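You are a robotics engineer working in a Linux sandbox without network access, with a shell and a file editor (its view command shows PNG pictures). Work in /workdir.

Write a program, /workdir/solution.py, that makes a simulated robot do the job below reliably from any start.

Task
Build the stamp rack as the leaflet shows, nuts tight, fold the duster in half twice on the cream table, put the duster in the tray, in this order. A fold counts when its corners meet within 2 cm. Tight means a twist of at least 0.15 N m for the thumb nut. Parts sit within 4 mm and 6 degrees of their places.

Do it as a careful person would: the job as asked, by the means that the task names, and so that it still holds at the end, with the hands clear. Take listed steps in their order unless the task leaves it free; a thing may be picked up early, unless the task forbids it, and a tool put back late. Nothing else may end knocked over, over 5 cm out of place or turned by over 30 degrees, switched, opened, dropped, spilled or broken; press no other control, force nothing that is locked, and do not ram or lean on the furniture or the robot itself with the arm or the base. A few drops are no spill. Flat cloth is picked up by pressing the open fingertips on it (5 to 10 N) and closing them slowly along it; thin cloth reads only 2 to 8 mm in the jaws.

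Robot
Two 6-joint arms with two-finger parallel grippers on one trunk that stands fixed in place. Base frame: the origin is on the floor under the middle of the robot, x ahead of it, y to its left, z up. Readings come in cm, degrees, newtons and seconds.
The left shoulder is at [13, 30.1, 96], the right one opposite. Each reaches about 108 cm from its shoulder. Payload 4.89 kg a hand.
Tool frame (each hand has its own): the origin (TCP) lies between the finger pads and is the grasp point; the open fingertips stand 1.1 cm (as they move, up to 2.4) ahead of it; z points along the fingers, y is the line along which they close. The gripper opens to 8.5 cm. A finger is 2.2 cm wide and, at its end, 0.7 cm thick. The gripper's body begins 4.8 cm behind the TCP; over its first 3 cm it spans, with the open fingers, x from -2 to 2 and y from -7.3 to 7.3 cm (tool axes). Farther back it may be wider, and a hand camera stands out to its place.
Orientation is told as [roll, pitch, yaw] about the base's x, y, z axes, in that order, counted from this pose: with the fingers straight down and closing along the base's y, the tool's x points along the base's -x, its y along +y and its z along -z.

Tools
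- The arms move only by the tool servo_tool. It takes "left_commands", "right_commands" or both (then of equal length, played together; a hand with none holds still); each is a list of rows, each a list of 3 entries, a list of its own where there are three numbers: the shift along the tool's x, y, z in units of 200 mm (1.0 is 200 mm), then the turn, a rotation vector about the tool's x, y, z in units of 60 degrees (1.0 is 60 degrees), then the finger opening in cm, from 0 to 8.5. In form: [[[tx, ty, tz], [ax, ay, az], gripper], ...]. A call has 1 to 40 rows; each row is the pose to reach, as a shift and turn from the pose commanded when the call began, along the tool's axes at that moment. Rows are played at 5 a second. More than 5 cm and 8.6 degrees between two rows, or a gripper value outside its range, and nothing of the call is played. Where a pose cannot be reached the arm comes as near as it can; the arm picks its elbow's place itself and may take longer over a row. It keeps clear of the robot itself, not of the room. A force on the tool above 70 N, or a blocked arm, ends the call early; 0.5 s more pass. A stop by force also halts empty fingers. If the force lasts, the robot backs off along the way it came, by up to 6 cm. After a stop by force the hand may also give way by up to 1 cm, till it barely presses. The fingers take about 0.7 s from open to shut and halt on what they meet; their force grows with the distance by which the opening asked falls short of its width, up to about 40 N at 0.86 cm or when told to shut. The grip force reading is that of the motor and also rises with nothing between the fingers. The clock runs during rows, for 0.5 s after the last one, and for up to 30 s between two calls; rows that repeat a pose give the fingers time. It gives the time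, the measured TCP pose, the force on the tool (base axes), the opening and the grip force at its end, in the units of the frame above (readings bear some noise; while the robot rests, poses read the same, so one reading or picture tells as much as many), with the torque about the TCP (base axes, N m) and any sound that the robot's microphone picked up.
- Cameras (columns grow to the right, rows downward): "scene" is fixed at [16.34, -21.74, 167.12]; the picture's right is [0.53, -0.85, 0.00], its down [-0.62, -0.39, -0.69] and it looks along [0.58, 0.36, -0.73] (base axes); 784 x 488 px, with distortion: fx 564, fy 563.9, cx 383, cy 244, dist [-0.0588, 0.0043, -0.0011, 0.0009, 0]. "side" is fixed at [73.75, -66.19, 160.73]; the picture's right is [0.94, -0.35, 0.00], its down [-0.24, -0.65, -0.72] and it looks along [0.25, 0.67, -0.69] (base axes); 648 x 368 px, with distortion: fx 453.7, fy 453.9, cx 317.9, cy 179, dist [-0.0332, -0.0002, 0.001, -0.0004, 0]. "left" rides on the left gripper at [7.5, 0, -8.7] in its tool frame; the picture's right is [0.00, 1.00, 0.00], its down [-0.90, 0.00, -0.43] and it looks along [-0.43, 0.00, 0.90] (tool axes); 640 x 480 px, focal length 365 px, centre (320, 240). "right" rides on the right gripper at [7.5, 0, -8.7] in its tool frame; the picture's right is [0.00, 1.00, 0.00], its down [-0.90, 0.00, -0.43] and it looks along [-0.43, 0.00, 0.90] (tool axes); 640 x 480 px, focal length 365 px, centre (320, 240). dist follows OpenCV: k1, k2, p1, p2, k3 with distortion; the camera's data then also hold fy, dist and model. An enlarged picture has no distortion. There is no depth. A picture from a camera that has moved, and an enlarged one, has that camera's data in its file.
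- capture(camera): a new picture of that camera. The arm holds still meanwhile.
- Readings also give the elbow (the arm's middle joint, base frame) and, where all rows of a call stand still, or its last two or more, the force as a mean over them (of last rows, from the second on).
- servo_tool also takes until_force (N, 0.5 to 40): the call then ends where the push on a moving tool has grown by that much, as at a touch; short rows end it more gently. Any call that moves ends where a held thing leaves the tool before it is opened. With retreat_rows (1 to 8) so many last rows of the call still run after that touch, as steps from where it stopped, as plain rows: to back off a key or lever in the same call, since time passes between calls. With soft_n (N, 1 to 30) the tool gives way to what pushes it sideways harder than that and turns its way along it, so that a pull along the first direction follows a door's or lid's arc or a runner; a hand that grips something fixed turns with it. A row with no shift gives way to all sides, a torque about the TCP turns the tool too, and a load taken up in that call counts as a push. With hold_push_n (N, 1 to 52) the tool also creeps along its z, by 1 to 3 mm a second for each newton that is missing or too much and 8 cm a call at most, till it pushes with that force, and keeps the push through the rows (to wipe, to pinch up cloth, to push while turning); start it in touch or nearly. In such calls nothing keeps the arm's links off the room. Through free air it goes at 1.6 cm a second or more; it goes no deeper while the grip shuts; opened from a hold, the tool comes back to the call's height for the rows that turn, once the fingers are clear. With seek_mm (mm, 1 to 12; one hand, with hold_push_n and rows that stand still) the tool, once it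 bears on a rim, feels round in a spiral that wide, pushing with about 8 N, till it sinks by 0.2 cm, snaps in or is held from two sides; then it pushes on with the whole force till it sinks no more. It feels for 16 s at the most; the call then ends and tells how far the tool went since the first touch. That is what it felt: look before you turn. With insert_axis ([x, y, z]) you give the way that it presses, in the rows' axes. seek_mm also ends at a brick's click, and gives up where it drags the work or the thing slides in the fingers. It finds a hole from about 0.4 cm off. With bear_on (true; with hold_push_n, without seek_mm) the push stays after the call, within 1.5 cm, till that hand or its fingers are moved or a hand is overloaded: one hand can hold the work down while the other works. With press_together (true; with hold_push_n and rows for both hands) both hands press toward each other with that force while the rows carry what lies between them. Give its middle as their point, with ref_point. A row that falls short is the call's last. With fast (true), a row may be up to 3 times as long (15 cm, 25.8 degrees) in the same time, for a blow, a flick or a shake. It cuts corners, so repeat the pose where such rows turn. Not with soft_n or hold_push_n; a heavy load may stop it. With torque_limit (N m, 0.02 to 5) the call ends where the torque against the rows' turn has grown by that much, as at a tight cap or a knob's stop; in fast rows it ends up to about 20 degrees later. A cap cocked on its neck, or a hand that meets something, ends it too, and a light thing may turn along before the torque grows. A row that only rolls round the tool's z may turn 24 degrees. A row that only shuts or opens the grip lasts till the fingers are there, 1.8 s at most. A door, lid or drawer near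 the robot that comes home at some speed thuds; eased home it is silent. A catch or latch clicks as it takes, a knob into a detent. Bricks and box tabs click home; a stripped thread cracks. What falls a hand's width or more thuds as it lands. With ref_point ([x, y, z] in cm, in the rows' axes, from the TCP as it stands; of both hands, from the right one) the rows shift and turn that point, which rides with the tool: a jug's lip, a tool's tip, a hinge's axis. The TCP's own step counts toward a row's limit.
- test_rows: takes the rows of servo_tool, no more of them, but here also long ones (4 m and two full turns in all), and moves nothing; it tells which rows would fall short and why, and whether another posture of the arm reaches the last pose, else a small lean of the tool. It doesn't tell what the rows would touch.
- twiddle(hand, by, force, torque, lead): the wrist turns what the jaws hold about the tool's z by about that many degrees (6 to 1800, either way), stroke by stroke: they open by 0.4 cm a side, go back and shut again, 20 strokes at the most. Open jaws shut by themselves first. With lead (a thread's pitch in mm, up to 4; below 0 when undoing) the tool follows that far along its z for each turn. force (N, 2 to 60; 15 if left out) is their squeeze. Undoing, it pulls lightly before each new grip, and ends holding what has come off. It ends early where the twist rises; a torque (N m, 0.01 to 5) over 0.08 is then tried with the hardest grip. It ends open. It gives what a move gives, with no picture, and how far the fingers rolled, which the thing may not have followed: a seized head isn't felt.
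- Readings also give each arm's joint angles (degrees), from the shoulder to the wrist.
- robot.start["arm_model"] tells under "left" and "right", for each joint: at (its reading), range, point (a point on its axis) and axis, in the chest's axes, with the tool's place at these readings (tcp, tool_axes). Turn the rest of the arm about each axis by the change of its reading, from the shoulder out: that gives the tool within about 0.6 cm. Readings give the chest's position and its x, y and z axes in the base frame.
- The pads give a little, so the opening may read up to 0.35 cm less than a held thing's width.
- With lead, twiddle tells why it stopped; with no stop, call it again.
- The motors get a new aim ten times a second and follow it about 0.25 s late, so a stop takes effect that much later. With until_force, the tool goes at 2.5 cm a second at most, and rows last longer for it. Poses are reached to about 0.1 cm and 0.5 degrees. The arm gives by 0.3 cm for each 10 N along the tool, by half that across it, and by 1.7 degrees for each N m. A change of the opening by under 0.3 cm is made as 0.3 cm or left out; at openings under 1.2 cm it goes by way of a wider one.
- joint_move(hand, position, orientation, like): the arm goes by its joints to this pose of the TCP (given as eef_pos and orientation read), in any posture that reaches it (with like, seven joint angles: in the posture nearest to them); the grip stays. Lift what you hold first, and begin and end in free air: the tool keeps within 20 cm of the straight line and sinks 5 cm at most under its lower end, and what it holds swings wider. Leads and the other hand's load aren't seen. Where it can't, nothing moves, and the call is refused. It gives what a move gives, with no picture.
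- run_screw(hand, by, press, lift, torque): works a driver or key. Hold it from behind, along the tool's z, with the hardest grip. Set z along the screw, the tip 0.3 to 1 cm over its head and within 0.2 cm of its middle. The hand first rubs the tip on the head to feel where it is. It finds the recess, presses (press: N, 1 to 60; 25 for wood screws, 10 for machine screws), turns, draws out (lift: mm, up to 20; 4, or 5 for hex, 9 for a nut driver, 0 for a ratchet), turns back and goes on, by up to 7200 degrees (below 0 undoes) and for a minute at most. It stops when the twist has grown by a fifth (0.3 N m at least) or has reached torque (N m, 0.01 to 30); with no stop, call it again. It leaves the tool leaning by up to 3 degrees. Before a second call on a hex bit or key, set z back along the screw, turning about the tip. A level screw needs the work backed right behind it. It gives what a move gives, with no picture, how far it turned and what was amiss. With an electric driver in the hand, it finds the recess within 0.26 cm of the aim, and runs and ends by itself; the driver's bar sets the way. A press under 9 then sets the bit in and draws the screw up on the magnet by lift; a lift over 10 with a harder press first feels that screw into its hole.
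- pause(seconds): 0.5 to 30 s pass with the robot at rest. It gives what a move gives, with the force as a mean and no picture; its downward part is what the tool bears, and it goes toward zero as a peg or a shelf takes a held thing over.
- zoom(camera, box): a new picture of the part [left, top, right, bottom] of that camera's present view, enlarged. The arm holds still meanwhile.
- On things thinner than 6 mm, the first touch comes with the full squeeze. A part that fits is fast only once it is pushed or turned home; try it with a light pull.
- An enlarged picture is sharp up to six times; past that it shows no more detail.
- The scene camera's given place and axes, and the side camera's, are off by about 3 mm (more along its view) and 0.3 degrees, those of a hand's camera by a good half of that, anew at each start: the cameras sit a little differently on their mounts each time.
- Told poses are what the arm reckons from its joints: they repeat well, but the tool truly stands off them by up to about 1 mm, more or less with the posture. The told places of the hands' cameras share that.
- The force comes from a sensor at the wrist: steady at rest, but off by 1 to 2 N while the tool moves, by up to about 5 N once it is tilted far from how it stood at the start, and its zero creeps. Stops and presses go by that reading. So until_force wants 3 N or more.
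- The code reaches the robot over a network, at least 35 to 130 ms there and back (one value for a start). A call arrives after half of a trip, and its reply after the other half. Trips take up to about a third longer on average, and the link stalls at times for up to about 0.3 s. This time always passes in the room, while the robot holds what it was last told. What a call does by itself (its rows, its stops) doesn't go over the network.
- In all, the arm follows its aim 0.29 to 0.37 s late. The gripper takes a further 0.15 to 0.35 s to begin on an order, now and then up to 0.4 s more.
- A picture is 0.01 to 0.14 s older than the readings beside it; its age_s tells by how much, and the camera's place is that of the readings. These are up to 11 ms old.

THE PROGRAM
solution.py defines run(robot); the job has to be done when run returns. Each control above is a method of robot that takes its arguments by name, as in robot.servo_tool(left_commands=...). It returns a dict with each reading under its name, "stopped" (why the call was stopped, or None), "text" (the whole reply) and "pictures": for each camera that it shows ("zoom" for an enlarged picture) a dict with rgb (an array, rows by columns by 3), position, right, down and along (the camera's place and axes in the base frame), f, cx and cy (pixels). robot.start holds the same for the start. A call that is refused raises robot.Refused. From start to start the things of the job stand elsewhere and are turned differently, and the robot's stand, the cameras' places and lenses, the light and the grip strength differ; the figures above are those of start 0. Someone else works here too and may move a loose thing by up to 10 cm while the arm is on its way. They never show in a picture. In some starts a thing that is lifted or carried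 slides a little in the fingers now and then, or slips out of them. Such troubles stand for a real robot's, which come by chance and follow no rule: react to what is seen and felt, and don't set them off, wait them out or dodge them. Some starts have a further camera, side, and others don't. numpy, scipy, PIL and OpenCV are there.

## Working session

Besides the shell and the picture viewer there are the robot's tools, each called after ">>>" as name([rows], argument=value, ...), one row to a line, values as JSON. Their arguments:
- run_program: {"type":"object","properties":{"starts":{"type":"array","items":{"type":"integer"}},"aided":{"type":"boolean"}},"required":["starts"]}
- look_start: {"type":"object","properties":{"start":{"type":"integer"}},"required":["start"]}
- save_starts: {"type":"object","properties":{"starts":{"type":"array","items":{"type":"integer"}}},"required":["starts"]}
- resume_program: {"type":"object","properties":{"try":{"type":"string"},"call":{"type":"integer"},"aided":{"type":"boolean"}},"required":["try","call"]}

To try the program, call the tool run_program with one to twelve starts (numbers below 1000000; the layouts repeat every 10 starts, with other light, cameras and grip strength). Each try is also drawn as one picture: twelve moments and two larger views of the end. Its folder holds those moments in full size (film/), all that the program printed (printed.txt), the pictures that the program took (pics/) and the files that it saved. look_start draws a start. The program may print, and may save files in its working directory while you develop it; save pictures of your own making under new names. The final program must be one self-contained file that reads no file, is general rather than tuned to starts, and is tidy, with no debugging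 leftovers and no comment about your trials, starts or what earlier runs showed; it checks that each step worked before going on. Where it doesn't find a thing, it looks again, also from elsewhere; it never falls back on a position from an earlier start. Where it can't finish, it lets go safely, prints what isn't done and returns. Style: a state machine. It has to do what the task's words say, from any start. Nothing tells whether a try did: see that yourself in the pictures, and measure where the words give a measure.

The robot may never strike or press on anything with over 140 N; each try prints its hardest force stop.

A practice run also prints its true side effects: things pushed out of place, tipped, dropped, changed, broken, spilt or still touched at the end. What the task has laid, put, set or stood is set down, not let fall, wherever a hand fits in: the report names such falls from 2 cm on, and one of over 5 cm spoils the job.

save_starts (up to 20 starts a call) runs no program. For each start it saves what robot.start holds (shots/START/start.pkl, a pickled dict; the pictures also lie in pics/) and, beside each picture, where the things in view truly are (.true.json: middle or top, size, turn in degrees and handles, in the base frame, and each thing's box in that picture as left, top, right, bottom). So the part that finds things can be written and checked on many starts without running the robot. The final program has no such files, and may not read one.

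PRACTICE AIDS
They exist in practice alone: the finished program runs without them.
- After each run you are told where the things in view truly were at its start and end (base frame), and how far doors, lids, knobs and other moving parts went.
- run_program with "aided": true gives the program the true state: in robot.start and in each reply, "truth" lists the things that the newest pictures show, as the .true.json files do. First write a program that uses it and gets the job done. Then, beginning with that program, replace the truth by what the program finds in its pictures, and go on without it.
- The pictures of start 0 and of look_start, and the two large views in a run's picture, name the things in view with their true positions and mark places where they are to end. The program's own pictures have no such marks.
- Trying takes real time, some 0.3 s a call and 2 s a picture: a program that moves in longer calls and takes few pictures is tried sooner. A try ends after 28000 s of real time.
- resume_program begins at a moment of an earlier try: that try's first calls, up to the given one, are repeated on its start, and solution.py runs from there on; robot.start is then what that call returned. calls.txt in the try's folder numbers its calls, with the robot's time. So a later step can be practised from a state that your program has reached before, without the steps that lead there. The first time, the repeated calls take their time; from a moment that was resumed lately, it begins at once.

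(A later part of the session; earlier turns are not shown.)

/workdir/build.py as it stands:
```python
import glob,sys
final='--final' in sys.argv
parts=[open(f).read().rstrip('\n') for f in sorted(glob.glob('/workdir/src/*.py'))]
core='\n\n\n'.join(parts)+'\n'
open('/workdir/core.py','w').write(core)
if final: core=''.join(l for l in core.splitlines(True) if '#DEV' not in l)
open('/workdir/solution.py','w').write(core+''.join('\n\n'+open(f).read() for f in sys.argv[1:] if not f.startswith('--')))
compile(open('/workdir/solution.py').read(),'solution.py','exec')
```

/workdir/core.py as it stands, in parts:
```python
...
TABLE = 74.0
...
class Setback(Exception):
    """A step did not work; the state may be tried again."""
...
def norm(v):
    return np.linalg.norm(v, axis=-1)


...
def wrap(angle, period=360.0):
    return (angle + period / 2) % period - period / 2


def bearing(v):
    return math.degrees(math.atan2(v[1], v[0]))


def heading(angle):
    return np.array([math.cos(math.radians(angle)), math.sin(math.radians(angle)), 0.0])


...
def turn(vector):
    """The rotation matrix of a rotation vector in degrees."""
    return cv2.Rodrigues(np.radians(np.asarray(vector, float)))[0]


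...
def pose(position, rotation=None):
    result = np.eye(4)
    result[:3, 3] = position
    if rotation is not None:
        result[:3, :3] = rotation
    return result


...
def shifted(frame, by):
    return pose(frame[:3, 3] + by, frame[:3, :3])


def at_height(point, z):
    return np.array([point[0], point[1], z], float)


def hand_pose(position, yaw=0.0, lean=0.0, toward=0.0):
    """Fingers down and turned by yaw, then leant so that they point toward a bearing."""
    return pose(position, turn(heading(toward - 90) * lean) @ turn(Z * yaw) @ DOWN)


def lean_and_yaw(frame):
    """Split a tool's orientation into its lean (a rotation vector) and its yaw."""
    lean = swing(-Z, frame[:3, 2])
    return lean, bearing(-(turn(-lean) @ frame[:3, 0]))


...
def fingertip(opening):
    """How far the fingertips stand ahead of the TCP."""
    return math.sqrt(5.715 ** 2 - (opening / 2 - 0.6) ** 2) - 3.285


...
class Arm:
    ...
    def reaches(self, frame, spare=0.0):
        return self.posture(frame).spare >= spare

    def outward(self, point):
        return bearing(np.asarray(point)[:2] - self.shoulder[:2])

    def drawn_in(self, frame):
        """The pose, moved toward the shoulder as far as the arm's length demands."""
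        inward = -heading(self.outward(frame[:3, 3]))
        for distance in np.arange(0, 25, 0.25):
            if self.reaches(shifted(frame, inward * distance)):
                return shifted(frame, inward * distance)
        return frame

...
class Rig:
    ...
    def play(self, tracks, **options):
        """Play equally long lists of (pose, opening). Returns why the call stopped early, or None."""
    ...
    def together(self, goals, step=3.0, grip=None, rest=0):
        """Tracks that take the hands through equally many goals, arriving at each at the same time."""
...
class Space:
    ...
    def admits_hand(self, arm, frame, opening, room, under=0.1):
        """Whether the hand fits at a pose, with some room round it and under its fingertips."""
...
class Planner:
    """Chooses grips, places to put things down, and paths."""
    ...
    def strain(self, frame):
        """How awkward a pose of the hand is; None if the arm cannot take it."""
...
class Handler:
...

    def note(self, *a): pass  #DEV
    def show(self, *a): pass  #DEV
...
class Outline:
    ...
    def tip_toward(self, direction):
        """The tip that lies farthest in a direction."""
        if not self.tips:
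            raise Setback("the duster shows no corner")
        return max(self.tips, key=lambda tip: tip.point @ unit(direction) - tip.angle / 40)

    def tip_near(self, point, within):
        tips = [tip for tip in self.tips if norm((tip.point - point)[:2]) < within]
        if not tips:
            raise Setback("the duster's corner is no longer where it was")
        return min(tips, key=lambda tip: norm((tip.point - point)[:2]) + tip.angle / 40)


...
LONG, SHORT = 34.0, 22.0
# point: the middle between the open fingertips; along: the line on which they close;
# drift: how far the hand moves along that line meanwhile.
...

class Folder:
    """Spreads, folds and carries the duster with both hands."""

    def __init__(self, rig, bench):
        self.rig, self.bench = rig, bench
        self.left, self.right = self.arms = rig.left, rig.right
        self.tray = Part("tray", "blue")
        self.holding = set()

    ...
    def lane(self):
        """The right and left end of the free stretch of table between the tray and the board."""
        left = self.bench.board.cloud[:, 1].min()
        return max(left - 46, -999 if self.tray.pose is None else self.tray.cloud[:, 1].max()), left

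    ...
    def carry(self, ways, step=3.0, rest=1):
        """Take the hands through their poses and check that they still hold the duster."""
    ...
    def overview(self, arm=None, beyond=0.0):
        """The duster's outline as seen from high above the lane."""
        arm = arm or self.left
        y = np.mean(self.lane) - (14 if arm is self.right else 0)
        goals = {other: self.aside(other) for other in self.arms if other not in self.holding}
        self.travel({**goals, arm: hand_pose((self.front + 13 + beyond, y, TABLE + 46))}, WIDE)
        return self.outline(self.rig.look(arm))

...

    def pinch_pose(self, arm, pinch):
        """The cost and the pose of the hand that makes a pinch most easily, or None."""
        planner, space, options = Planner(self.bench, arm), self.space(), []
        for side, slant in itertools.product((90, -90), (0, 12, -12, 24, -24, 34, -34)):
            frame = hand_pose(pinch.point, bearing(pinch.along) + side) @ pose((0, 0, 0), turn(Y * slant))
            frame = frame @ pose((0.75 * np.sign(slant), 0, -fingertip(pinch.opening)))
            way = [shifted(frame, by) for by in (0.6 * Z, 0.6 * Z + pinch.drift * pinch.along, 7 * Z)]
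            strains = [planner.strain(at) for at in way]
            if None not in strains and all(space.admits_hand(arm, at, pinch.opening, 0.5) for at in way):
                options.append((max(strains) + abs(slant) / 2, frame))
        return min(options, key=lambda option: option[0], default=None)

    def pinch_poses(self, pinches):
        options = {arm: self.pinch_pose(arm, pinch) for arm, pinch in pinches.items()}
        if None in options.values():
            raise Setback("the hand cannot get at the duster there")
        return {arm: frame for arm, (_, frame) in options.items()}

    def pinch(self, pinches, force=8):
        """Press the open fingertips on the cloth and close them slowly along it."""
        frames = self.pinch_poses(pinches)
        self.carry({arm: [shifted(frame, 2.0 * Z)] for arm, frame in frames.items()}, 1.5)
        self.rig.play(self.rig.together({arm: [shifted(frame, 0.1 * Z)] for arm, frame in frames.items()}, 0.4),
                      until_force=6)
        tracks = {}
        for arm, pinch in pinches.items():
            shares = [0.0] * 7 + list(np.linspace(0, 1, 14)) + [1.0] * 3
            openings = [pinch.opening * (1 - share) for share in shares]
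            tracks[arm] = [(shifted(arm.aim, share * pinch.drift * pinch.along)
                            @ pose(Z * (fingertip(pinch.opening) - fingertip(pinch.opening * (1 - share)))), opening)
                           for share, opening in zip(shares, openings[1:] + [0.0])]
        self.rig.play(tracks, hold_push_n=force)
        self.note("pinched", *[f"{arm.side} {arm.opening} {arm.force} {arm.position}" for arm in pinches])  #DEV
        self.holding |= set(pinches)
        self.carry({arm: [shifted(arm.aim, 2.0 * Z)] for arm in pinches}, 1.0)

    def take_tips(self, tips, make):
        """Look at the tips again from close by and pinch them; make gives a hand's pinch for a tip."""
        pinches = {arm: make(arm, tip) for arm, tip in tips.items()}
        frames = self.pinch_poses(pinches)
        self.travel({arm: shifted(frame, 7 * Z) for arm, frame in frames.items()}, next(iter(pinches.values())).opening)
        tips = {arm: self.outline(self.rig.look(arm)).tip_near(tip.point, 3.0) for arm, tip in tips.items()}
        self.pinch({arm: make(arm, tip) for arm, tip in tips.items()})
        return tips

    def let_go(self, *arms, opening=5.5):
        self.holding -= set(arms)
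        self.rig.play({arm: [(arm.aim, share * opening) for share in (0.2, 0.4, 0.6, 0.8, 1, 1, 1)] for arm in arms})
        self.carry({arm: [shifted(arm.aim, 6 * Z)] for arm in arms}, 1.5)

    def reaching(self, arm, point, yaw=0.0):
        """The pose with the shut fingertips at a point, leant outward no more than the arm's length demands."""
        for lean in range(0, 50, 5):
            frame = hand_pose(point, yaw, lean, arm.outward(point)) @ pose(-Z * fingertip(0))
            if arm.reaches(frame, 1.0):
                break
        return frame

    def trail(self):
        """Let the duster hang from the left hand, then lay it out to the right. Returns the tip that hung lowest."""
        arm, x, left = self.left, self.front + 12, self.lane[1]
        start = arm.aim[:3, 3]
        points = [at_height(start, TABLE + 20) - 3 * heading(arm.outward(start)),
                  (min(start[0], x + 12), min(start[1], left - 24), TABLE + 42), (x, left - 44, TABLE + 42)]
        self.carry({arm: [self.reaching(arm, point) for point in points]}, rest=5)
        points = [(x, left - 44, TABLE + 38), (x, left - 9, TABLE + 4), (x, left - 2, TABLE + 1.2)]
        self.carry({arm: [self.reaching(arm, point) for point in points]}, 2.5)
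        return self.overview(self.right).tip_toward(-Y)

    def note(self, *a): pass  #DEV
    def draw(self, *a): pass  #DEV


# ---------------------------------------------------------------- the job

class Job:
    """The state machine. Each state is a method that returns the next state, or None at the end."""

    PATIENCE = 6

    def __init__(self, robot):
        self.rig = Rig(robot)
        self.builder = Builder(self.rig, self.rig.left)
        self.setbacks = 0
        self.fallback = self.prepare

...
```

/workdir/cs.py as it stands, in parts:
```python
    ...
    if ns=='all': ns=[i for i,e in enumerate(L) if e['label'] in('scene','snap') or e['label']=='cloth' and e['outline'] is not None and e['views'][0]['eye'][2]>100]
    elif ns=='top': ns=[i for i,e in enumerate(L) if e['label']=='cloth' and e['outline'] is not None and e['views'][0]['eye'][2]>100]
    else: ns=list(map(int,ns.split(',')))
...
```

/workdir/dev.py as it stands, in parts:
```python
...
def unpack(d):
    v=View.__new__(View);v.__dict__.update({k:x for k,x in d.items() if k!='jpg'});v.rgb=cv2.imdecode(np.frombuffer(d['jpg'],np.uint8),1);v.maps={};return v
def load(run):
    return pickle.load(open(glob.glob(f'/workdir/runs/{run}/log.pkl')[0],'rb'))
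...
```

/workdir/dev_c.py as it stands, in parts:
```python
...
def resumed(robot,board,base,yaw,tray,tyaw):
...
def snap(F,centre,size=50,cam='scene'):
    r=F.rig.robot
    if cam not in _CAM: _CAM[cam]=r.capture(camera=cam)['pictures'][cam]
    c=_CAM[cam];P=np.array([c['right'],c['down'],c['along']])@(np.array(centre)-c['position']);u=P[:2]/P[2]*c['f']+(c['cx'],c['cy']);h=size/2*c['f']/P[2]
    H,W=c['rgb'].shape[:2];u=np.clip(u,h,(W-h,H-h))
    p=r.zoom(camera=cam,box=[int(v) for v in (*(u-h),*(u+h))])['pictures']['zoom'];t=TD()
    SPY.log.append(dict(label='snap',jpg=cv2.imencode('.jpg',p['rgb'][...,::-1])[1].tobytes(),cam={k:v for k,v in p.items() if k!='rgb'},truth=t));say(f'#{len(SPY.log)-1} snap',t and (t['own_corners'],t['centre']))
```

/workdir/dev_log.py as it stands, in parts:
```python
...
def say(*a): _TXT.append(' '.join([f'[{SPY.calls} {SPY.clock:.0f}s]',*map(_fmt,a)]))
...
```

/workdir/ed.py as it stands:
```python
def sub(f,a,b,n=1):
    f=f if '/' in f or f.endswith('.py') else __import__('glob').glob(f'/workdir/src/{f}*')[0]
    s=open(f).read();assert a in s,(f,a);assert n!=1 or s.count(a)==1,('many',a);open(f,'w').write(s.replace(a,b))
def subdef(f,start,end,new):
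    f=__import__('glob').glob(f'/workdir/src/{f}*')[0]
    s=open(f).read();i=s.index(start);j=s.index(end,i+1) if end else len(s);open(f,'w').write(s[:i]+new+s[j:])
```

View /workdir/tmp/a.png

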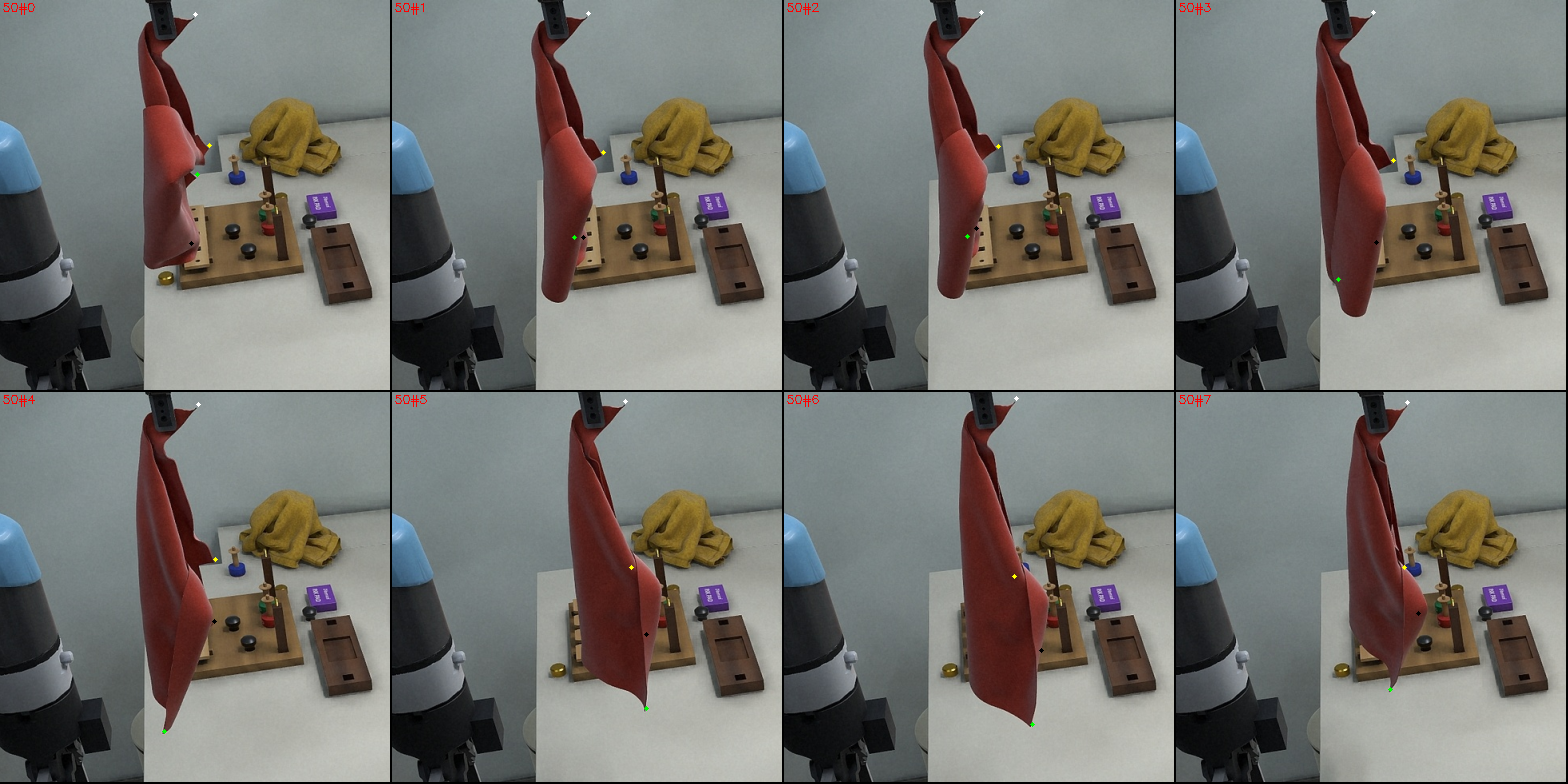

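```bash
cd /workdir && export PYTHONPATH=$PYTHONPATH:/workdir && cat > tmp/v1.py <<'EOF'
from dev import *
ims=[]
for r,n in (('013_start50',6),('013_start54',21),('013_start50',8),('013_start54',23)):
    v=unpack(load(r)[n]['views'][0]);im=v.rgb[::-1,::-1]
    g=np.log(im[...,0].astype(np.float32)+1);d=cv2.GaussianBlur(g,(0,0),.8)-cv2.GaussianBlur(g,(0,0),4)
    ims.append(np.hstack([im[...,::-1],cv2.cvtColor(np.clip(128+d*2500,0,255).astype(np.uint8),8)])[100:])
cv2.imwrite('tmp/a.png',np.vstack(ims))
EOF
python3 tmp/v1.py; sed -n 1,75p src/30_vision.py
```

```text
# ---------------------------------------------------------------- pictures

# Hue, saturation and brightness relative to the table's white, each as
# (zero below, full from, full to, zero above).
ANY = (-999, -998, 998, 999)
COLOURS = {
    "table": (ANY, (-2, -1, 0.10, 0.16), (0.55, 0.68, 8, 9)),
    "walnut": ((-28, -10, 24, 30), (0.06, 0.12, 0.62, 0.8), (0.04, 0.1, 0.7, 0.85)),
    "oak": ((19, 24, 35, 39), (0.17, 0.25, 0.6, 0.72), (0.18, 0.3, 0.95, 1.15)),
    "beech": ((19, 24, 36, 40), (0.15, 0.23, 0.58, 0.7), (0.25, 0.42, 8, 9)),
    "brass": ((34, 39, 60, 68), (0.3, 0.48, 8, 9), (0.12, 0.22, 8, 9)),
    "bronze": ((14, 22, 60, 68), (0.68, 0.8, 8, 9), (0.04, 0.08, 8, 9)),
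    "sheen": ((38, 44, 75, 95), (0.06, 0.12, 8, 9), (1.08, 1.2, 8, 9)),
    "glare": (ANY, ANY, (1.25, 1.35, 8, 9)),
    "black": (ANY, (-2, -1, 0.26, 0.42), (-2, -1, 0.36, 0.52)),
    "purple": ((244, 254, 280, 295), (0.1, 0.25, 8, 9), (0.15, 0.3, 8, 9)),
    "blue": ((205, 215, 238, 248), (0.28, 0.42, 8, 9), (0.15, 0.26, 8, 9)),
    "green": ((120, 135, 165, 180), (0.25, 0.38, 8, 9), (0.1, 0.18, 8, 9)),
    "red": ((-25, -14, 7, 12), (0.3, 0.42, 8, 9), (0.18, 0.3, 8, 9)),
}
SHINY = ("brass", "purple")


def table_white(rgb, guess=None):
    """The table's colour in a picture; the guess where too little of it shows."""
    pixels = rgb[::4, ::4].reshape(-1, 3).astype(float) + 1
    relative = pixels if guess is None else pixels / guess
    plain = 1 - relative.min(1) / relative.max(1) < (0.3 if guess is None else 0.09)
    pixels = pixels[plain & (pixels.mean(1) > 105) & (pixels.min(1) < 250)]
    if len(pixels) < 1500:
        return np.full(3, 180.0) if guess is None else guess
    return np.median(pixels[pixels.sum(1) >= np.percentile(pixels.sum(1), 60)], axis=0)


def pick_pixels(image, pixels):
    """The image's values at sub-pixel places of any array shape; zero outside."""
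    flat = np.clip(pixels, -9, 9999).astype(np.float32).reshape(-1, 2)
    padded = np.pad(flat, ((0, -len(flat) % 512 + 512), (0, 0))).reshape(-1, 512, 2)
    values = cv2.remap(image, padded, None, cv2.INTER_LINEAR).reshape(-1, *image.shape[2:])
    return values[:len(flat)].reshape(pixels.shape[:-1] + image.shape[2:])


class View:
    """A picture of a hand's camera, with the geometry to measure in it."""

    def __init__(self, picture, tool, opening, camera_shift, white):
        self.rgb = np.ascontiguousarray(picture["rgb"])
        self.tool, self.opening = tool, opening
        self.eye = apply(tool, CAMERA + camera_shift)
        self.axes = np.array([picture["right"], picture["down"], picture["along"]], float)
        self.focal = float(picture["f"])
        self.centre = np.array([picture["cx"], picture["cy"]]) - 0.5
        self.white = table_white(self.rgb, white)
        self.maps = {}

    @cached_property
    def image(self):
        return cv2.GaussianBlur((self.rgb / self.white).astype(np.float32), (0, 0), 0.8)

    @cached_property
    def clear(self):
        """One where the picture shows the room, zero where the hand is in the way."""
        mask = np.ones(self.rgb.shape[:2], np.uint8)
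        for k, (low, high) in enumerate(hand_boxes(round(self.opening, 2))[:11]):
            margin = 0.06 if k < 4 else 0.1
            corners = self.project(apply(self.tool, box_corners(low - margin, high + margin)))
            cv2.fillConvexPoly(mask, cv2.convexHull(corners.round().astype(np.int32)), 0)
        return cv2.erode(mask, np.ones((5, 5), np.uint8), borderValue=0)

    def project(self, points):
        local = (np.asarray(points, float) - self.eye) @ self.axes.T
        return local[..., :2] * self.focal / np.maximum(local[..., 2:], 0.5) + self.centre

    def scale(self, points):
        """Pixels to the cm at the points."""
```

View /workdir/tmp/a.png

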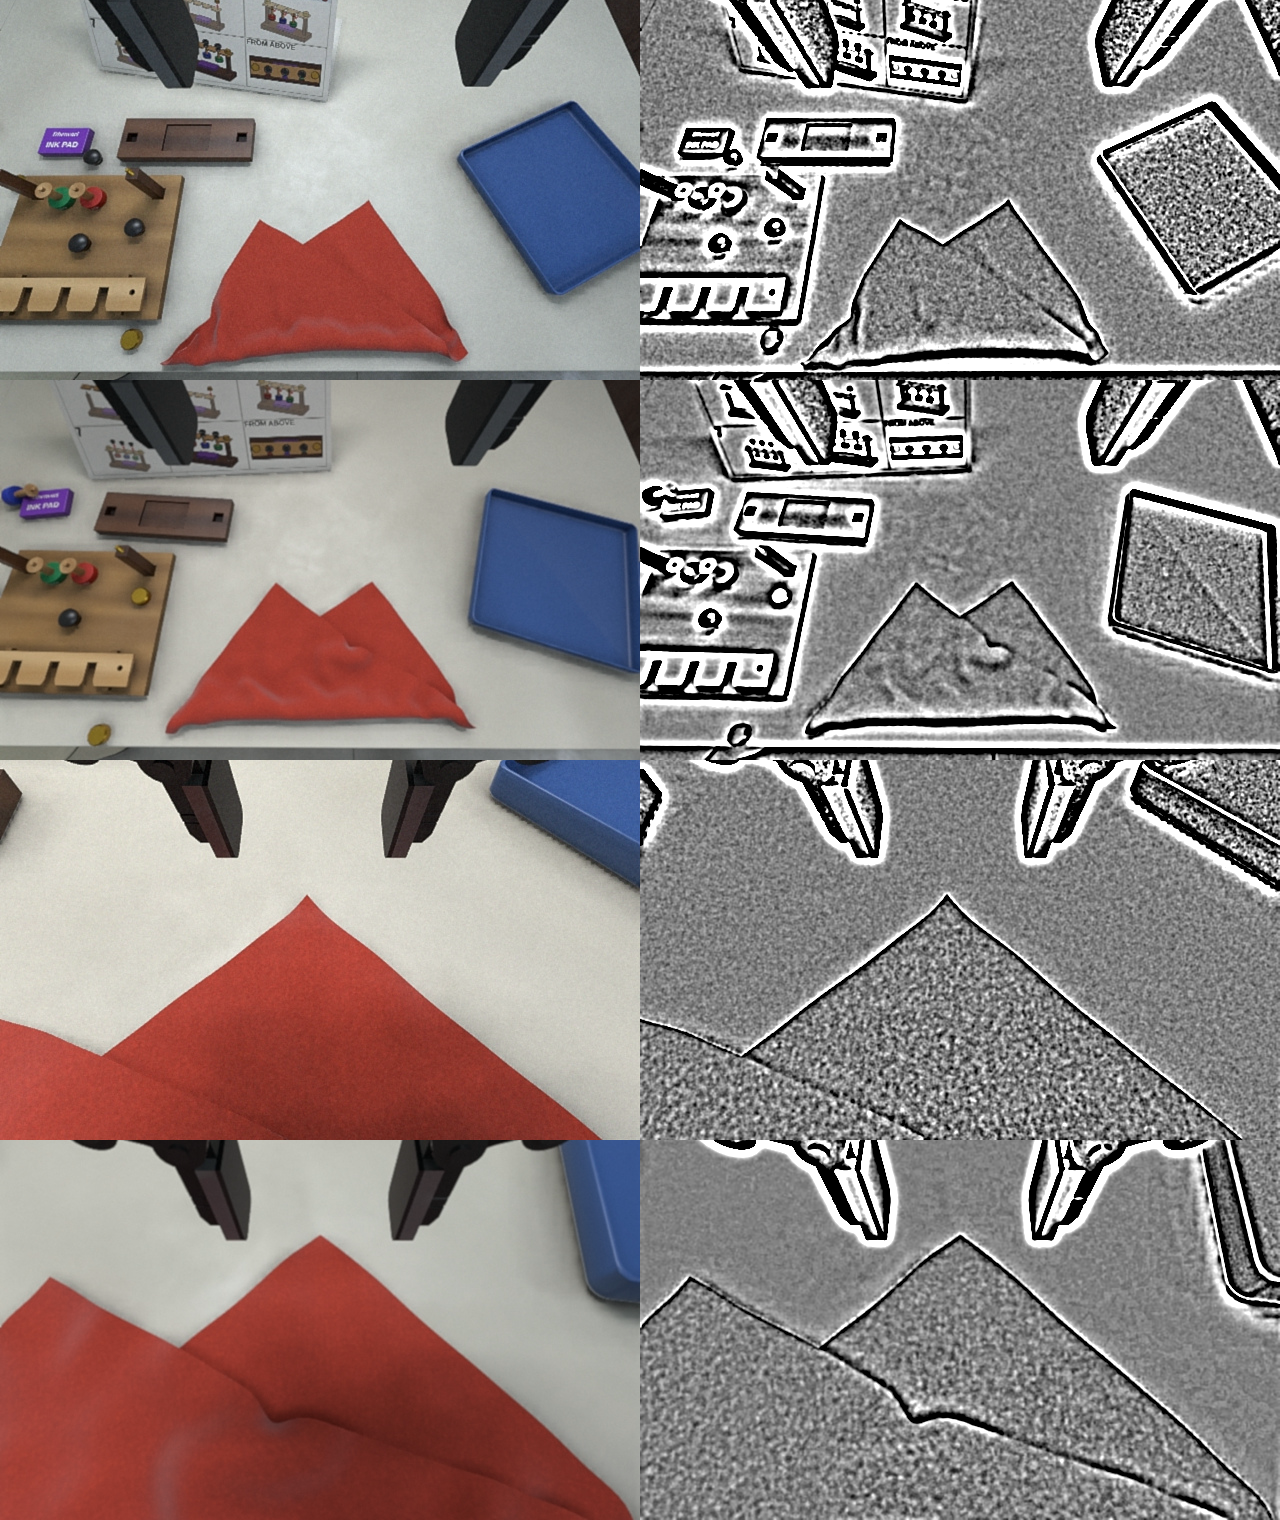

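```bash
cd /workdir && cat src/10_geom.py | sed -n 1,109p | grep -E "^def |\"\"\"" && sed -n '/^class Space/,/^class Planner/p' src/50_plan.py && sed -n '/    def strain/,/    def [a-z_]*(self.*):$/p' src/50_plan.py | head -30; sed -n '/def limits/,/return/p' src/40_bench.py; sed -n '/^def hand_pose/,/return/p' src/10_geom.py; cat ed.py
```

```text
def norm(v):
def unit(v):
def wrap(angle, period=360.0):
def bearing(v):
def heading(angle):
def angle_between(a, b):
def cross(a, b):
def turn(vector):
    """The rotation matrix of a rotation vector in degrees."""
def turn_vector(rotation):
def swing(a, b):
    """The shortest rotation vector that takes direction a to direction b."""
def pose(position, rotation=None):
def level(position, yaw=0.0):
def inverse(frame):
def apply(frame, points):
def shifted(frame, by):
def at_height(point, z):
def hand_pose(position, yaw=0.0, lean=0.0, toward=0.0):
    """Fingers down and turned by yaw, then leant so that they point toward a bearing."""
def lean_and_yaw(frame):
    """Split a tool's orientation into its lean (a rotation vector) and its yaw."""
def box_corners(low, high):
def rectangle(depth, width, middle=(0.0, 0.0)):
def circle(radius, middle=(0.0, 0.0), count=16):
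def stations(length, pitch):
    """Evenly spread fractions along a length, about one for each pitch."""
def segment_distance(points, a, b):
class Space:
    """The obstacles on the table as points, for testing poses of the hand and its load."""

    def __init__(self, bench, *without):
        self.parts = bench.known(*without)
        heaps = bench.heaps
        for part in filter(lambda part: part and part.round and part.pose is not None, without):
            heaps = heaps[norm(heaps - part.middle) > part.shape.radius + 3.5]
        clouds = [part.cloud for part in self.parts + bench.fixtures] + [heaps + Z * up for up in (-1.0, 0.5, 2.0)]
        self.points = np.concatenate(clouds)
        self.points = self.points[self.points[:, 2] > TABLE + 0.15]
        self.points = self.points[np.argsort(self.points[:, 2])]
        self.far = bench.limits[1][0]

    def hits(self, frame, boxes):
        """Whether any obstacle lies in one of the boxes, which are given in the frame."""
        low, high = boxes[:, 0], boxes[:, 1]
        lowest = frame[2, 3] + np.minimum(low * frame[2, :3], high * frame[2, :3]).sum(1).min()
        points = apply(inverse(frame), self.points[np.searchsorted(self.points[:, 2], lowest):])
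        points = points[((points > low.min(0)) & (points < high.max(0))).all(1)][:, None]
        return ((points > low) & (points < high)).all(2).any()

    def admits_hand(self, arm, frame, opening, room, under=0.1):
        """Whether the hand fits at a pose, with some room round it and under its fingertips."""
        boxes = hand_boxes(round(opening, 1)).copy()
        margins = np.tile([room, room, under], (len(boxes), 1))
        margins[4:] += 0.3
        margins[-1] += 0.5
        lows = frame[2, 3] + np.minimum(boxes[:, 0] * frame[2, :3], boxes[:, 1] * frame[2, :3]).sum(1)
        fars = frame[0, 3] + np.maximum(boxes[:, 0] * frame[0, :3], boxes[:, 1] * frame[0, :3]).sum(1)
        if (lows < TABLE + margins[:, 2]).any() or (fars > self.far + 0.25 * (lows - TABLE)).any():
            return False
        if self.hits(frame, boxes + np.stack([-margins, margins], 1)):
            return False
        if frame[2, 2] > -0.8:
            joints = arm.posture(frame).joints
            return joints[:, 2].min() > TABLE + 7 and all(
                segment_distance(self.points[::5], a, b).min() > 6.5 for a, b in zip(joints, joints[1:]))
        return True

    def admits_part(self, part, frame, room):
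        """Whether a part's bounding box, grown by some room, is free at a pose."""
        hull = part.shape.hull
        return not self.hits(frame, np.array([[hull.min(0) - room, hull.max(0) + room]]))

    def covers(self, part):
        """Whether another loose part lies on the part or over it."""
        back = inverse(part.pose)
        return any(part.shape.hides(apply(back, other.cloud), apply(back, part.middle - 999 * Z), -0.2).sum() > 3
                   for other in self.parts if other.kind not in ("board", "base") and not other.fitted
                   and norm(other.middle - part.middle) < other.shape.radius + part.shape.radius)


class Planner:
    def strain(self, frame):
        """How awkward a pose of the hand is; None if the arm cannot take it."""
        posture = self.arm.posture(frame)
        if posture.spare < 0 or posture.joints[:, 1].max() > self.bench.limits[1][1] + 8:
            return None
        sideways = frame[:3, 2] @ heading(posture.pan + 90)
        lean, camera_low = angle_between(frame[:3, 2], -Z), max(-frame[2, 0], 0)
        return (abs(posture.roll) / 25 + max(1.5 - posture.spare, 0) * 3 + (lean / 20) ** 2
                + 25 * camera_low ** 2 + 12 * sideways ** 2 + 40 * abs(frame[2, 1]))

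    def leeway(self, space, frame, width):
    def limits(self):
        """The low and high corner of the work area: from the table's edge to the leaflet."""
        if self.board.pose is None:
            return np.array([55.0, 20.0]), np.array([100.0, 90.0])
def hand_pose(position, yaw=0.0, lean=0.0, toward=0.0):
    """Fingers down and turned by yaw, then leant so that they point toward a bearing."""
    return pose(position, turn(heading(toward - 90) * lean) @ turn(Z * yaw) @ DOWN)
def sub(f,a,b,n=1):
    f=f if '/' in f or f.endswith('.py') else __import__('glob').glob(f'/workdir/src/{f}*')[0]
    s=open(f).read();assert a in s,(f,a);assert n!=1 or s.count(a)==1,('many',a);open(f,'w').write(s.replace(a,b))
def subdef(f,start,end,new):
    f=__import__('glob').glob(f'/workdir/src/{f}*')[0]
    s=open(f).read();i=s.index(start);j=s.index(end,i+1) if end else len(s);open(f,'w').write(s[:i]+new+s[j:])
```

```bash
cd /workdir && export PYTHONPATH=$PYTHONPATH:/workdir && python3 - <<'EOF'
from ed import *
subdef('80','# point: the middle','class Folder','''# point: the middle between the open fingertips; inward: the direction toward the rest of the cloth;
# turns: the hand's possible yaws, counted from there; drift: how far the hand moves inward as it shuts.
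Pinch = namedtuple("Pinch", "point inward turns opening drift")


def ridge_pinch(tip):
    """Gather a tip from both sides."""
    return Pinch(tip.point + 3.2 * tip.inward, tip.inward, (0, 180), 5.0, 0.0)


def edge_pinch(tip, opening=4.5, overlap=0.0):
    """Push an edge up against the inner finger, which stays where it is."""
    return Pinch(tip.point + (opening / 2 + overlap) * tip.inward, tip.inward, (90, -90), opening, opening / 2)


''')
sub('80','self.holding = set()','self.holding = {}')
subdef('80','    def pinch_pose(','    def take_tips','''    def pinch_pose(self, arm, pinch):
        """The cost and the pose of the hand that makes a pinch most easily, or None."""
        planner, space, options = Planner(self.bench, arm), self.space(), []
        for spin, slant in itertools.product(pinch.turns, (0, 12, -12, 24, -24, 36, -36)):
            frame = hand_pose(pinch.point, bearing(pinch.inward) + spin) @ pose((0, 0, 0), turn(Y * slant))
            frame = frame @ pose((0.75 * np.sign(slant), 0, -fingertip(pinch.opening)))
            way = [shifted(frame, by) for by in (0.6 * Z, 0.6 * Z + pinch.drift * pinch.inward, 7 * Z)]
            strains = [planner.strain(at) for at in way]
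            if None not in strains and all(space.admits_hand(arm, at, pinch.opening, 0.5) for at in way):
                options.append((max(strains) + abs(slant) / 2, frame))
        return min(options, key=lambda option: option[0], default=None)

    def pinch_poses(self, pinches):
        options = {arm: self.pinch_pose(arm, pinch) for arm, pinch in pinches.items()}
        if None in options.values():
            raise Setback("the hand cannot get at the duster there")
        return {arm: frame for arm, (_, frame) in options.items()}

    def pinch(self, pinches, force=8):
        """Press the open fingertips on the cloth and close them slowly along it."""
        frames = self.pinch_poses(pinches)
        self.carry({arm: [shifted(frame, 1.5 * Z)] for arm, frame in frames.items()}, 2.0, 0)
        self.rig.play(self.rig.together({arm: [shifted(frame, -0.2 * Z)] for arm, frame in frames.items()}, 0.45),
                      until_force=6)
        for _ in range(4):
            tracks = {}
            for arm, pinch in pinches.items():
                first = min(arm.opening, pinch.opening)
                gaps = [first] * 5 + list(np.linspace(first, min(first, 0.9), 11)) + [0.0]
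                tracks[arm] = [(shifted(arm.aim, (first - gap) / pinch.opening * pinch.drift * pinch.inward)
                                @ pose(Z * (fingertip(first) - fingertip(gap))), order)
                               for gap, order in zip(gaps, gaps[1:] + [0.0])]
            if not self.rig.play(tracks, hold_push_n=force):
                break
        self.note("pinched", *[f"{arm.side} {arm.opening} {arm.force} {arm.position}" for arm in pinches])  #DEV
        for arm, pinch in pinches.items():
            self.holding[arm] = wrap(lean_and_yaw(arm.aim)[1] - bearing(pinch.inward))
        self.carry({arm: [shifted(arm.aim, 2.0 * Z)] for arm in pinches}, 1.0)

''')
subdef('80','    def let_go(','    def note(','''    def let_go(self, *arms, opening=5.5):
        for arm in arms:
            del self.holding[arm]
        self.rig.play({arm: [(arm.aim, share * opening) for share in (0.3, 0.5, 0.75, 1, 1)] for arm in arms})
        self.carry({arm: [shifted(arm.aim, 6 * Z)] for arm in arms}, 2.0, 0)

    def reaching(self, arm, point, inward=None, spare=1.0):
        """The pose with the shut fingertips at a point, leant outward no more than the arm's length demands.

        inward is the bearing in which the cloth is to leave the fingers.
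        """
        yaw = 0.0 if inward is None else inward + self.holding[arm]
        for lean, twist in itertools.product(range(0, 50, 5), (0, 15, -15)):
            frame = hand_pose(point, yaw + twist, lean, arm.outward(point)) @ pose(-Z * fingertip(0))
            if arm.reaches(frame, spare):
                break
        return frame

    def shake(self, *strokes):
        """Swing the hands to and fro; each stroke is a shift and the multiples of it to go through."""
        shifts = [share * np.array(shift) for shift, shares in strokes for share in shares] + [np.zeros(3)] * 4
        self.rig.play({arm: [(shifted(arm.aim, shift), 0.0) for shift in shifts] for arm in self.holding}, fast=True)

    def trail(self):
        """Shake the duster out from the left hand, then lay it out to the right. Returns the tip that hung lowest."""
        arm, x, left = self.left, self.front + 14, self.lane[1]
        start = arm.aim[:3, 3]
        points = [at_height(start, TABLE + 20) - 3 * heading(arm.outward(start)), (x, left - 30, TABLE + 46)]
        self.carry({arm: [self.reaching(arm, point, spare=5.0) for point in points]}, 4.0)
        self.shake((7 * Y, (1, 1, -1, -1) * 3), (7 * Z, (0, -1) + (1, -1) * 3 + (0,)), (7 * Y, (1, 1, -1, -1) * 3))
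        points = [(x, left - 45, TABLE + 40), (x, left - 37, TABLE + 35), (x, left - 11, TABLE + 9),
                  (x, left - 4, TABLE + 1.2)]
        self.carry({arm: [self.reaching(arm, point, -90) for point in points]})
        return self.overview(self.right).tip_toward(-Y)

    def abreast(self, x, height, span, slant):
        """The poses of both hands side by side over the lane; the cloth leaves them turned by slant toward +x."""
        y = np.mean(self.lane)
        return {arm: self.reaching(arm, (x, y + side * span / 2, TABLE + height), side * (slant - 90))
                for arm, side in zip(self.arms, (1, -1))}

    def carry_both(self, stages, step=3.0, rest=1):
        self.carry({arm: [stage[arm] for stage in stages] for arm in self.arms}, step, rest)

    def lay_out(self, span, drop, first, last, slant):
        """Let the duster hang between both hands, shake it, and lay it down taut while going from x = first to last."""
        middle = self.front + 15
        self.carry_both([{arm: arm.drawn_in(shifted(arm.aim, 8 * Z)) for arm in self.arms},
                         self.abreast(middle, drop + 10, span - 1, slant)])
        self.shake((5 * X, (-1, -1, 0.5, 0.5) * 3))
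        self.carry_both([self.abreast(first, drop + 3, span, slant)], rest=3)
        bulge = math.copysign(3.0, last - first)
        self.carry_both([self.abreast(first + share * (last - first) + bulge * math.sin(math.pi * share),
                                      0.8 + (1 - share) * drop, span, slant) for share in np.linspace(0, 1, 7)], 2.0)

''')
EOF
cat > dev_e2.py <<'EOF'
def main(robot):
    F=resumed(robot,(74.29,59.7),(90.52,47.73),0,(81.85,-10.04),-65.7);L,R=F.arms;f=F.front
    o=F.overview()
    a,d=o.tip_near(np.array([78,35.8,74]),3),o.tip_toward(-Y)
    F.take_tips({L:a},ridge_pinch);F.take_tips({R:d},ridge_pinch)
    say('span',norm(L.position-R.position))
    sh=F.shake
    def shake(*s): snap(F,(f+15,25,90));sh(*s);snap(F,(f+15,25,90))
    F.shake=shake
    F.lay_out(26.5,19,f+1,f+23,-45);snap(F,(f+15,25,76));F.let_go(L,R);o=F.overview()
EOF
python3 build.py dev_log.py dev_c.py dev_e2.py
```

```text
(no output)
```

>>> resume_program(try="013_start50", call=42, aided=true)

```text
start 50: the program ran to its end; ended at 96 s after 2 calls; force stops 0; side effects: none; picture: runs/017_start50/film.png
truly, at the start (base frame, cm): stamp rack base middle [90.7, 48.0, 75.1], turned -90.0 degrees; small ink pad middle [90.5, 68.0, 74.8], turned -90.0 degrees; rack post middle [81.5, 69.0, 80.0], turned -90.0 degrees; rack post middle [81.5, 51.0, 80.0], turned -90.0 degrees; slotted bar middle [67.5, 60.0, 76.9], turned -90.0 degrees; round stamp middle [80.5, 60.0, 78.5], turned -90.0 degrees; round stamp middle [73.7, 43.9, 76.9], turned -76.0 degrees; round stamp middle [80.5, 64.6, 78.5], turned -90.0 degrees; thumb nut middle [83.6, 73.4, 74.7], turned -115.0 degrees; thumb nut middle [62.2, 51.2, 74.7], turned -169.0 degrees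; stamp knob middle [87.6, 62.7, 75.1], turned -34.0 degrees; stamp knob middle [74.0, 60.0, 76.7], turned 90.0 degrees; stamp knob middle [76.1, 52.8, 76.7], turned -120.0 degrees; duster middle [82.4, 24.0, 75.9], its own corners [[76.5, 17.2, 74.1], [73.1, 26.1, 75.0], [86.7, 27.1, 74.1], [90.4, 15.4, 74.1]], 32% lying open; cream table top [98.5, 29.0, 74.0], turned -90.0 degrees; duster tray top [82.2, -10.0, 74.4], turned -65.0 degrees
truly, at the end (base frame, cm): stamp rack base middle [90.7, 48.0, 75.1], turned -90.0 degrees; small ink pad middle [90.5, 68.0, 74.8], turned -90.0 degrees; rack post middle [81.5, 69.0, 80.0], turned -90.0 degrees; rack post middle [81.5, 51.0, 80.0], turned -90.0 degrees; slotted bar middle [67.5, 60.0, 76.9], turned -90.0 degrees; round stamp middle [80.5, 60.0, 78.5], turned -90.0 degrees; round stamp middle [76.2, 83.7, 76.9], turned -179.0 degrees; round stamp middle [80.5, 64.6, 78.5], turned -90.0 degrees; thumb nut middle [83.6, 73.4, 74.7], turned -115.0 degrees; thumb nut middle [62.2, 51.2, 74.7], turned -169.0 degrees; stamp knob middle [87.6, 62.7, 75.1], turned -34.0 degrees; stamp knob middle [74.0, 60.0, 76.7], turned 90.0 degrees; stamp knob middle [76.1, 52.8, 76.7], turned -120.0 degrees; duster middle [66.6, 27.2, 74.5], its own corners [[78.0, 35.8, 74.1], [60.6, 7.8, 74.6], [80.9, 19.3, 74.5], [59.5, 46.9, 75.1]], 57% lying open; cream table top [98.5, 29.0, 74.0], turned -90.0 degrees; duster tray top [82.2, -10.0, 74.4], turned -65.0 degrees
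run
    try: main(SPY)
         ~~~~^^^^^
  File "solution.py", line 2392, in main
    F.take_tips({L:a},ridge_pinch);F.take_tips({R:d},ridge_pinch)
    ~~~~~~~~~~~^^^^^^^^^^^^^^^^^^^
  File "solution.py", line 2166, in take_tips
    pinches = {arm: make(arm, tip) for arm, tip in tips.items()}
                    ~~~~^^^^^^^^^^
TypeError: ridge_pinch() takes 1 positional argument but 2 were given

[2 96s] >> END real 3 pics 1
```

```bash
cd /workdir && export PYTHONPATH=$PYTHONPATH:/workdir && cat runs/017_start50/log.txt | cut -c1-200; python3 cs.py -4 017_50:0,1,2,3,4,5,6
```

```text
[2 96s] #0 area 475 38.8x21.0 ([[78.0, 35.8, 74.1], [60.6, 7.8, 74.6], [80.9, 19.3, 74.5], [59.5, 46.9, 75.1]], 0.57)
Traceback (most recent call last):
  File "solution.py", line 2337, in run
    try: main(SPY)
         ~~~~^^^^^
  File "solution.py", line 2392, in main
    F.take_tips({L:a},ridge_pinch);F.take_tips({R:d},ridge_pinch)
    ~~~~~~~~~~~^^^^^^^^^^^^^^^^^^^
  File "solution.py", line 2166, in take_tips
    pinches = {arm: make(arm, tip) for arm, tip in tips.items()}
                    ~~~~^^^^^^^^^^
TypeError: ridge_pinch() takes 1 positional argument but 2 were given

[2 96s] >> END real 3 pics 1Traceback (most recent call last):
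  File "/workdir/cs.py", line 37, in <module>
    ims+=[tile(L[n],f"{r.split('_')[1]}#{n}") for n in ns]
               ~^^^
IndexError: list index out of range
```

View /workdir/tmp/a.png

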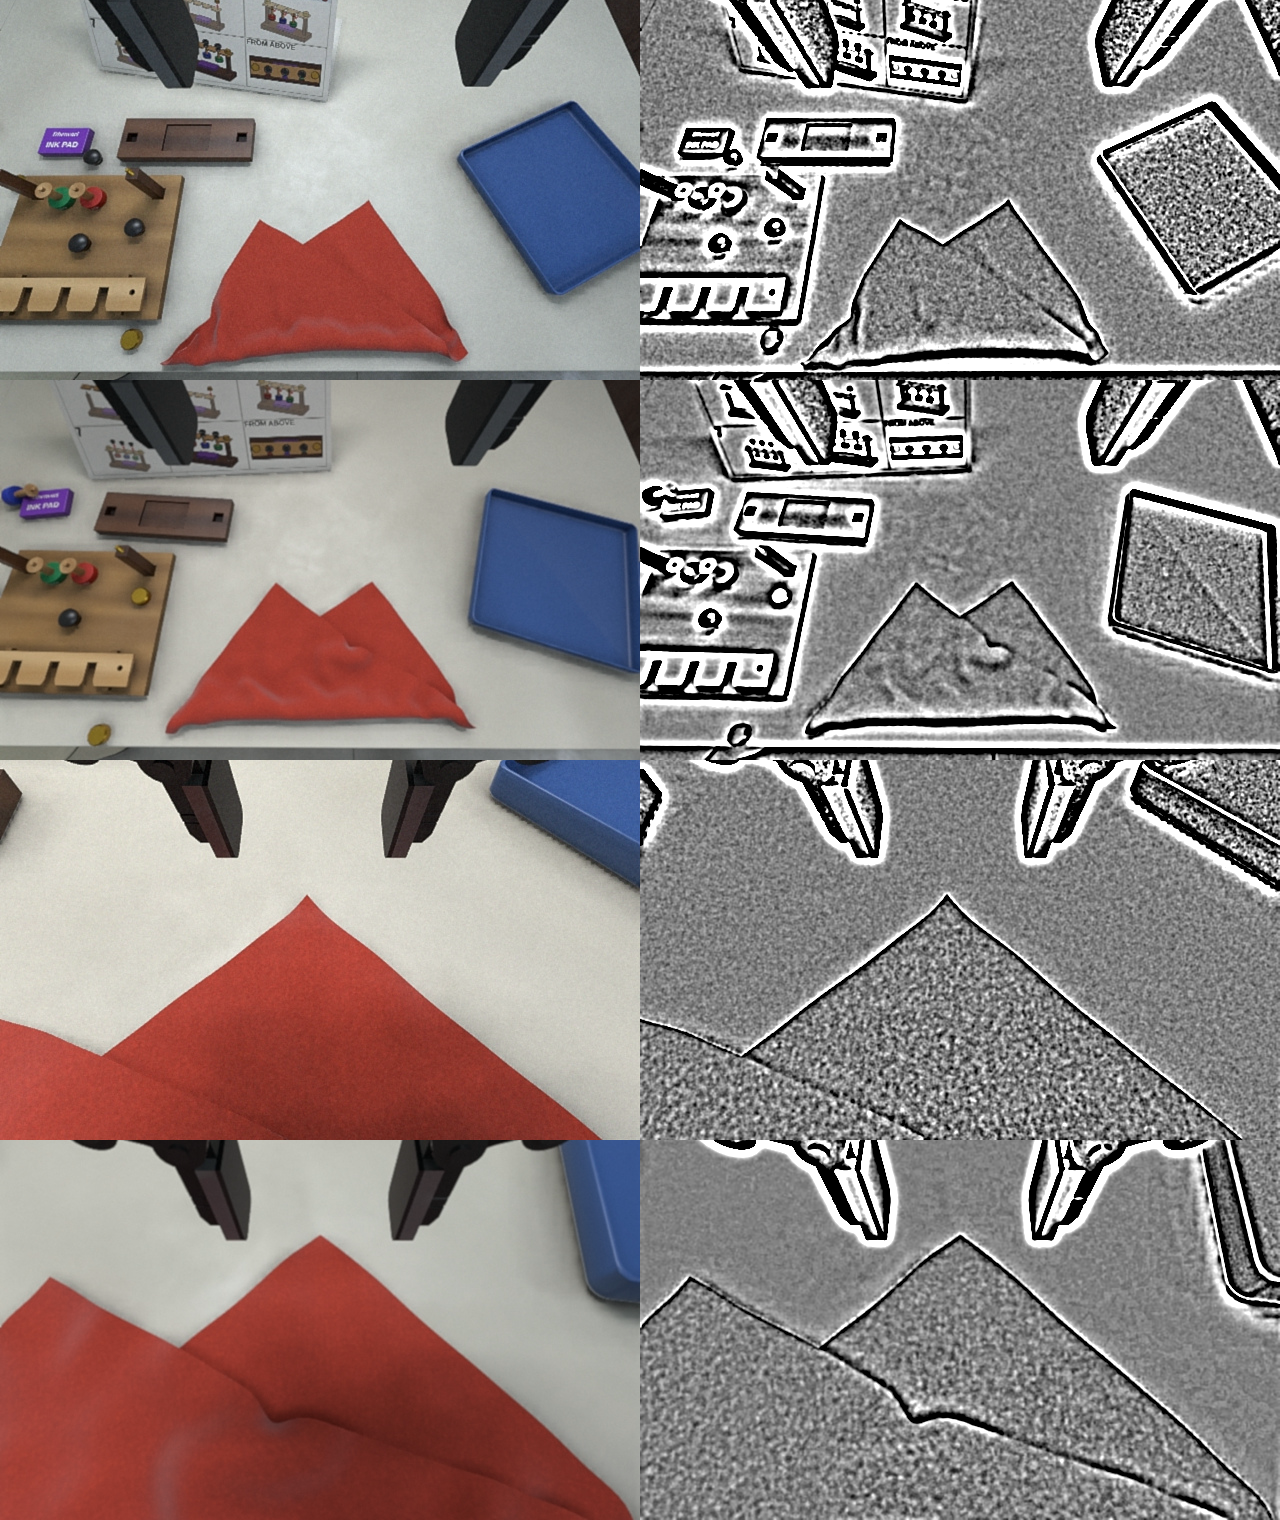

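```bash
cd /workdir && export PYTHONPATH=$PYTHONPATH:/workdir && sed -i 's/make(arm, tip)/make(tip)/' src/80_cloth.py && python3 build.py dev_log.py dev_c.py dev_e2.py && sed -i "s/    elif ns=='top'/    elif ns=='every': ns=range(len(L))\n    elif ns=='top'/" cs.py
```

```text
(no output)
```

>>> resume_program(try="013_start50", call=42, aided=true)

```text
start 50: the program ran to its end; ended at 158 s after 26 calls; force stops 0; side effects: none; picture: runs/018_start50/film.png
truly, at the start (base frame, cm): stamp rack base middle [90.7, 48.0, 75.1], turned -90.0 degrees; small ink pad middle [90.5, 68.0, 74.8], turned -90.0 degrees; rack post middle [81.5, 69.0, 80.0], turned -90.0 degrees; rack post middle [81.5, 51.0, 80.0], turned -90.0 degrees; slotted bar middle [67.5, 60.0, 76.9], turned -90.0 degrees; round stamp middle [80.5, 60.0, 78.5], turned -90.0 degrees; round stamp middle [73.7, 43.9, 76.9], turned -76.0 degrees; round stamp middle [80.5, 64.6, 78.5], turned -90.0 degrees; thumb nut middle [83.6, 73.4, 74.7], turned -115.0 degrees; thumb nut middle [62.2, 51.2, 74.7], turned -169.0 degrees; stamp knob middle [87.6, 62.7, 75.1], turned -34.0 degrees; stamp knob middle [74.0, 60.0, 76.7], turned 90.0 degrees; stamp knob middle [76.1, 52.8, 76.7], turned -120.0 degrees; duster middle [82.4, 24.0, 75.9], its own corners [[76.5, 17.2, 74.1], [73.1, 26.1, 75.0], [86.7, 27.1, 74.1], [90.4, 15.4, 74.1]], 32% lying open; cream table top [98.5, 29.0, 74.0], turned -90.0 degrees; duster tray top [82.2, -10.0, 74.4], turned -65.0 degrees
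truly, at the end (base frame, cm): stamp rack base middle [90.7, 48.0, 75.1], turned -90.0 degrees; small ink pad middle [90.5, 68.0, 74.8], turned -90.0 degrees; rack post middle [81.5, 69.0, 80.0], turned -90.0 degrees; rack post middle [81.5, 51.0, 80.0], turned -90.0 degrees; slotted bar middle [67.5, 60.0, 76.9], turned -90.0 degrees; round stamp middle [80.5, 60.0, 78.5], turned -90.0 degrees; round stamp middle [76.2, 83.7, 76.9], turned -179.0 degrees; round stamp middle [80.5, 64.6, 78.5], turned -90.0 degrees; thumb nut middle [83.6, 73.4, 74.7], turned -115.0 degrees; thumb nut middle [62.2, 51.2, 74.7], turned -169.0 degrees; stamp knob middle [87.6, 62.7, 75.1], turned -34.0 degrees; stamp knob middle [74.0, 60.0, 76.7], turned 90.0 degrees; stamp knob middle [76.1, 52.8, 76.7], turned -120.0 degrees; duster middle [75.8, 25.2, 74.8], its own corners [[85.1, 41.7, 75.8], [83.3, 9.7, 74.6], [75.4, 8.9, 74.1], [61.6, 39.9, 74.1]], 63% lying open; cream table top [98.5, 29.0, 74.0], turned -90.0 degrees; duster tray top [82.2, -10.0, 74.4], turned -65.0 degrees
[26 158s] >> END real 145 pics 8
```

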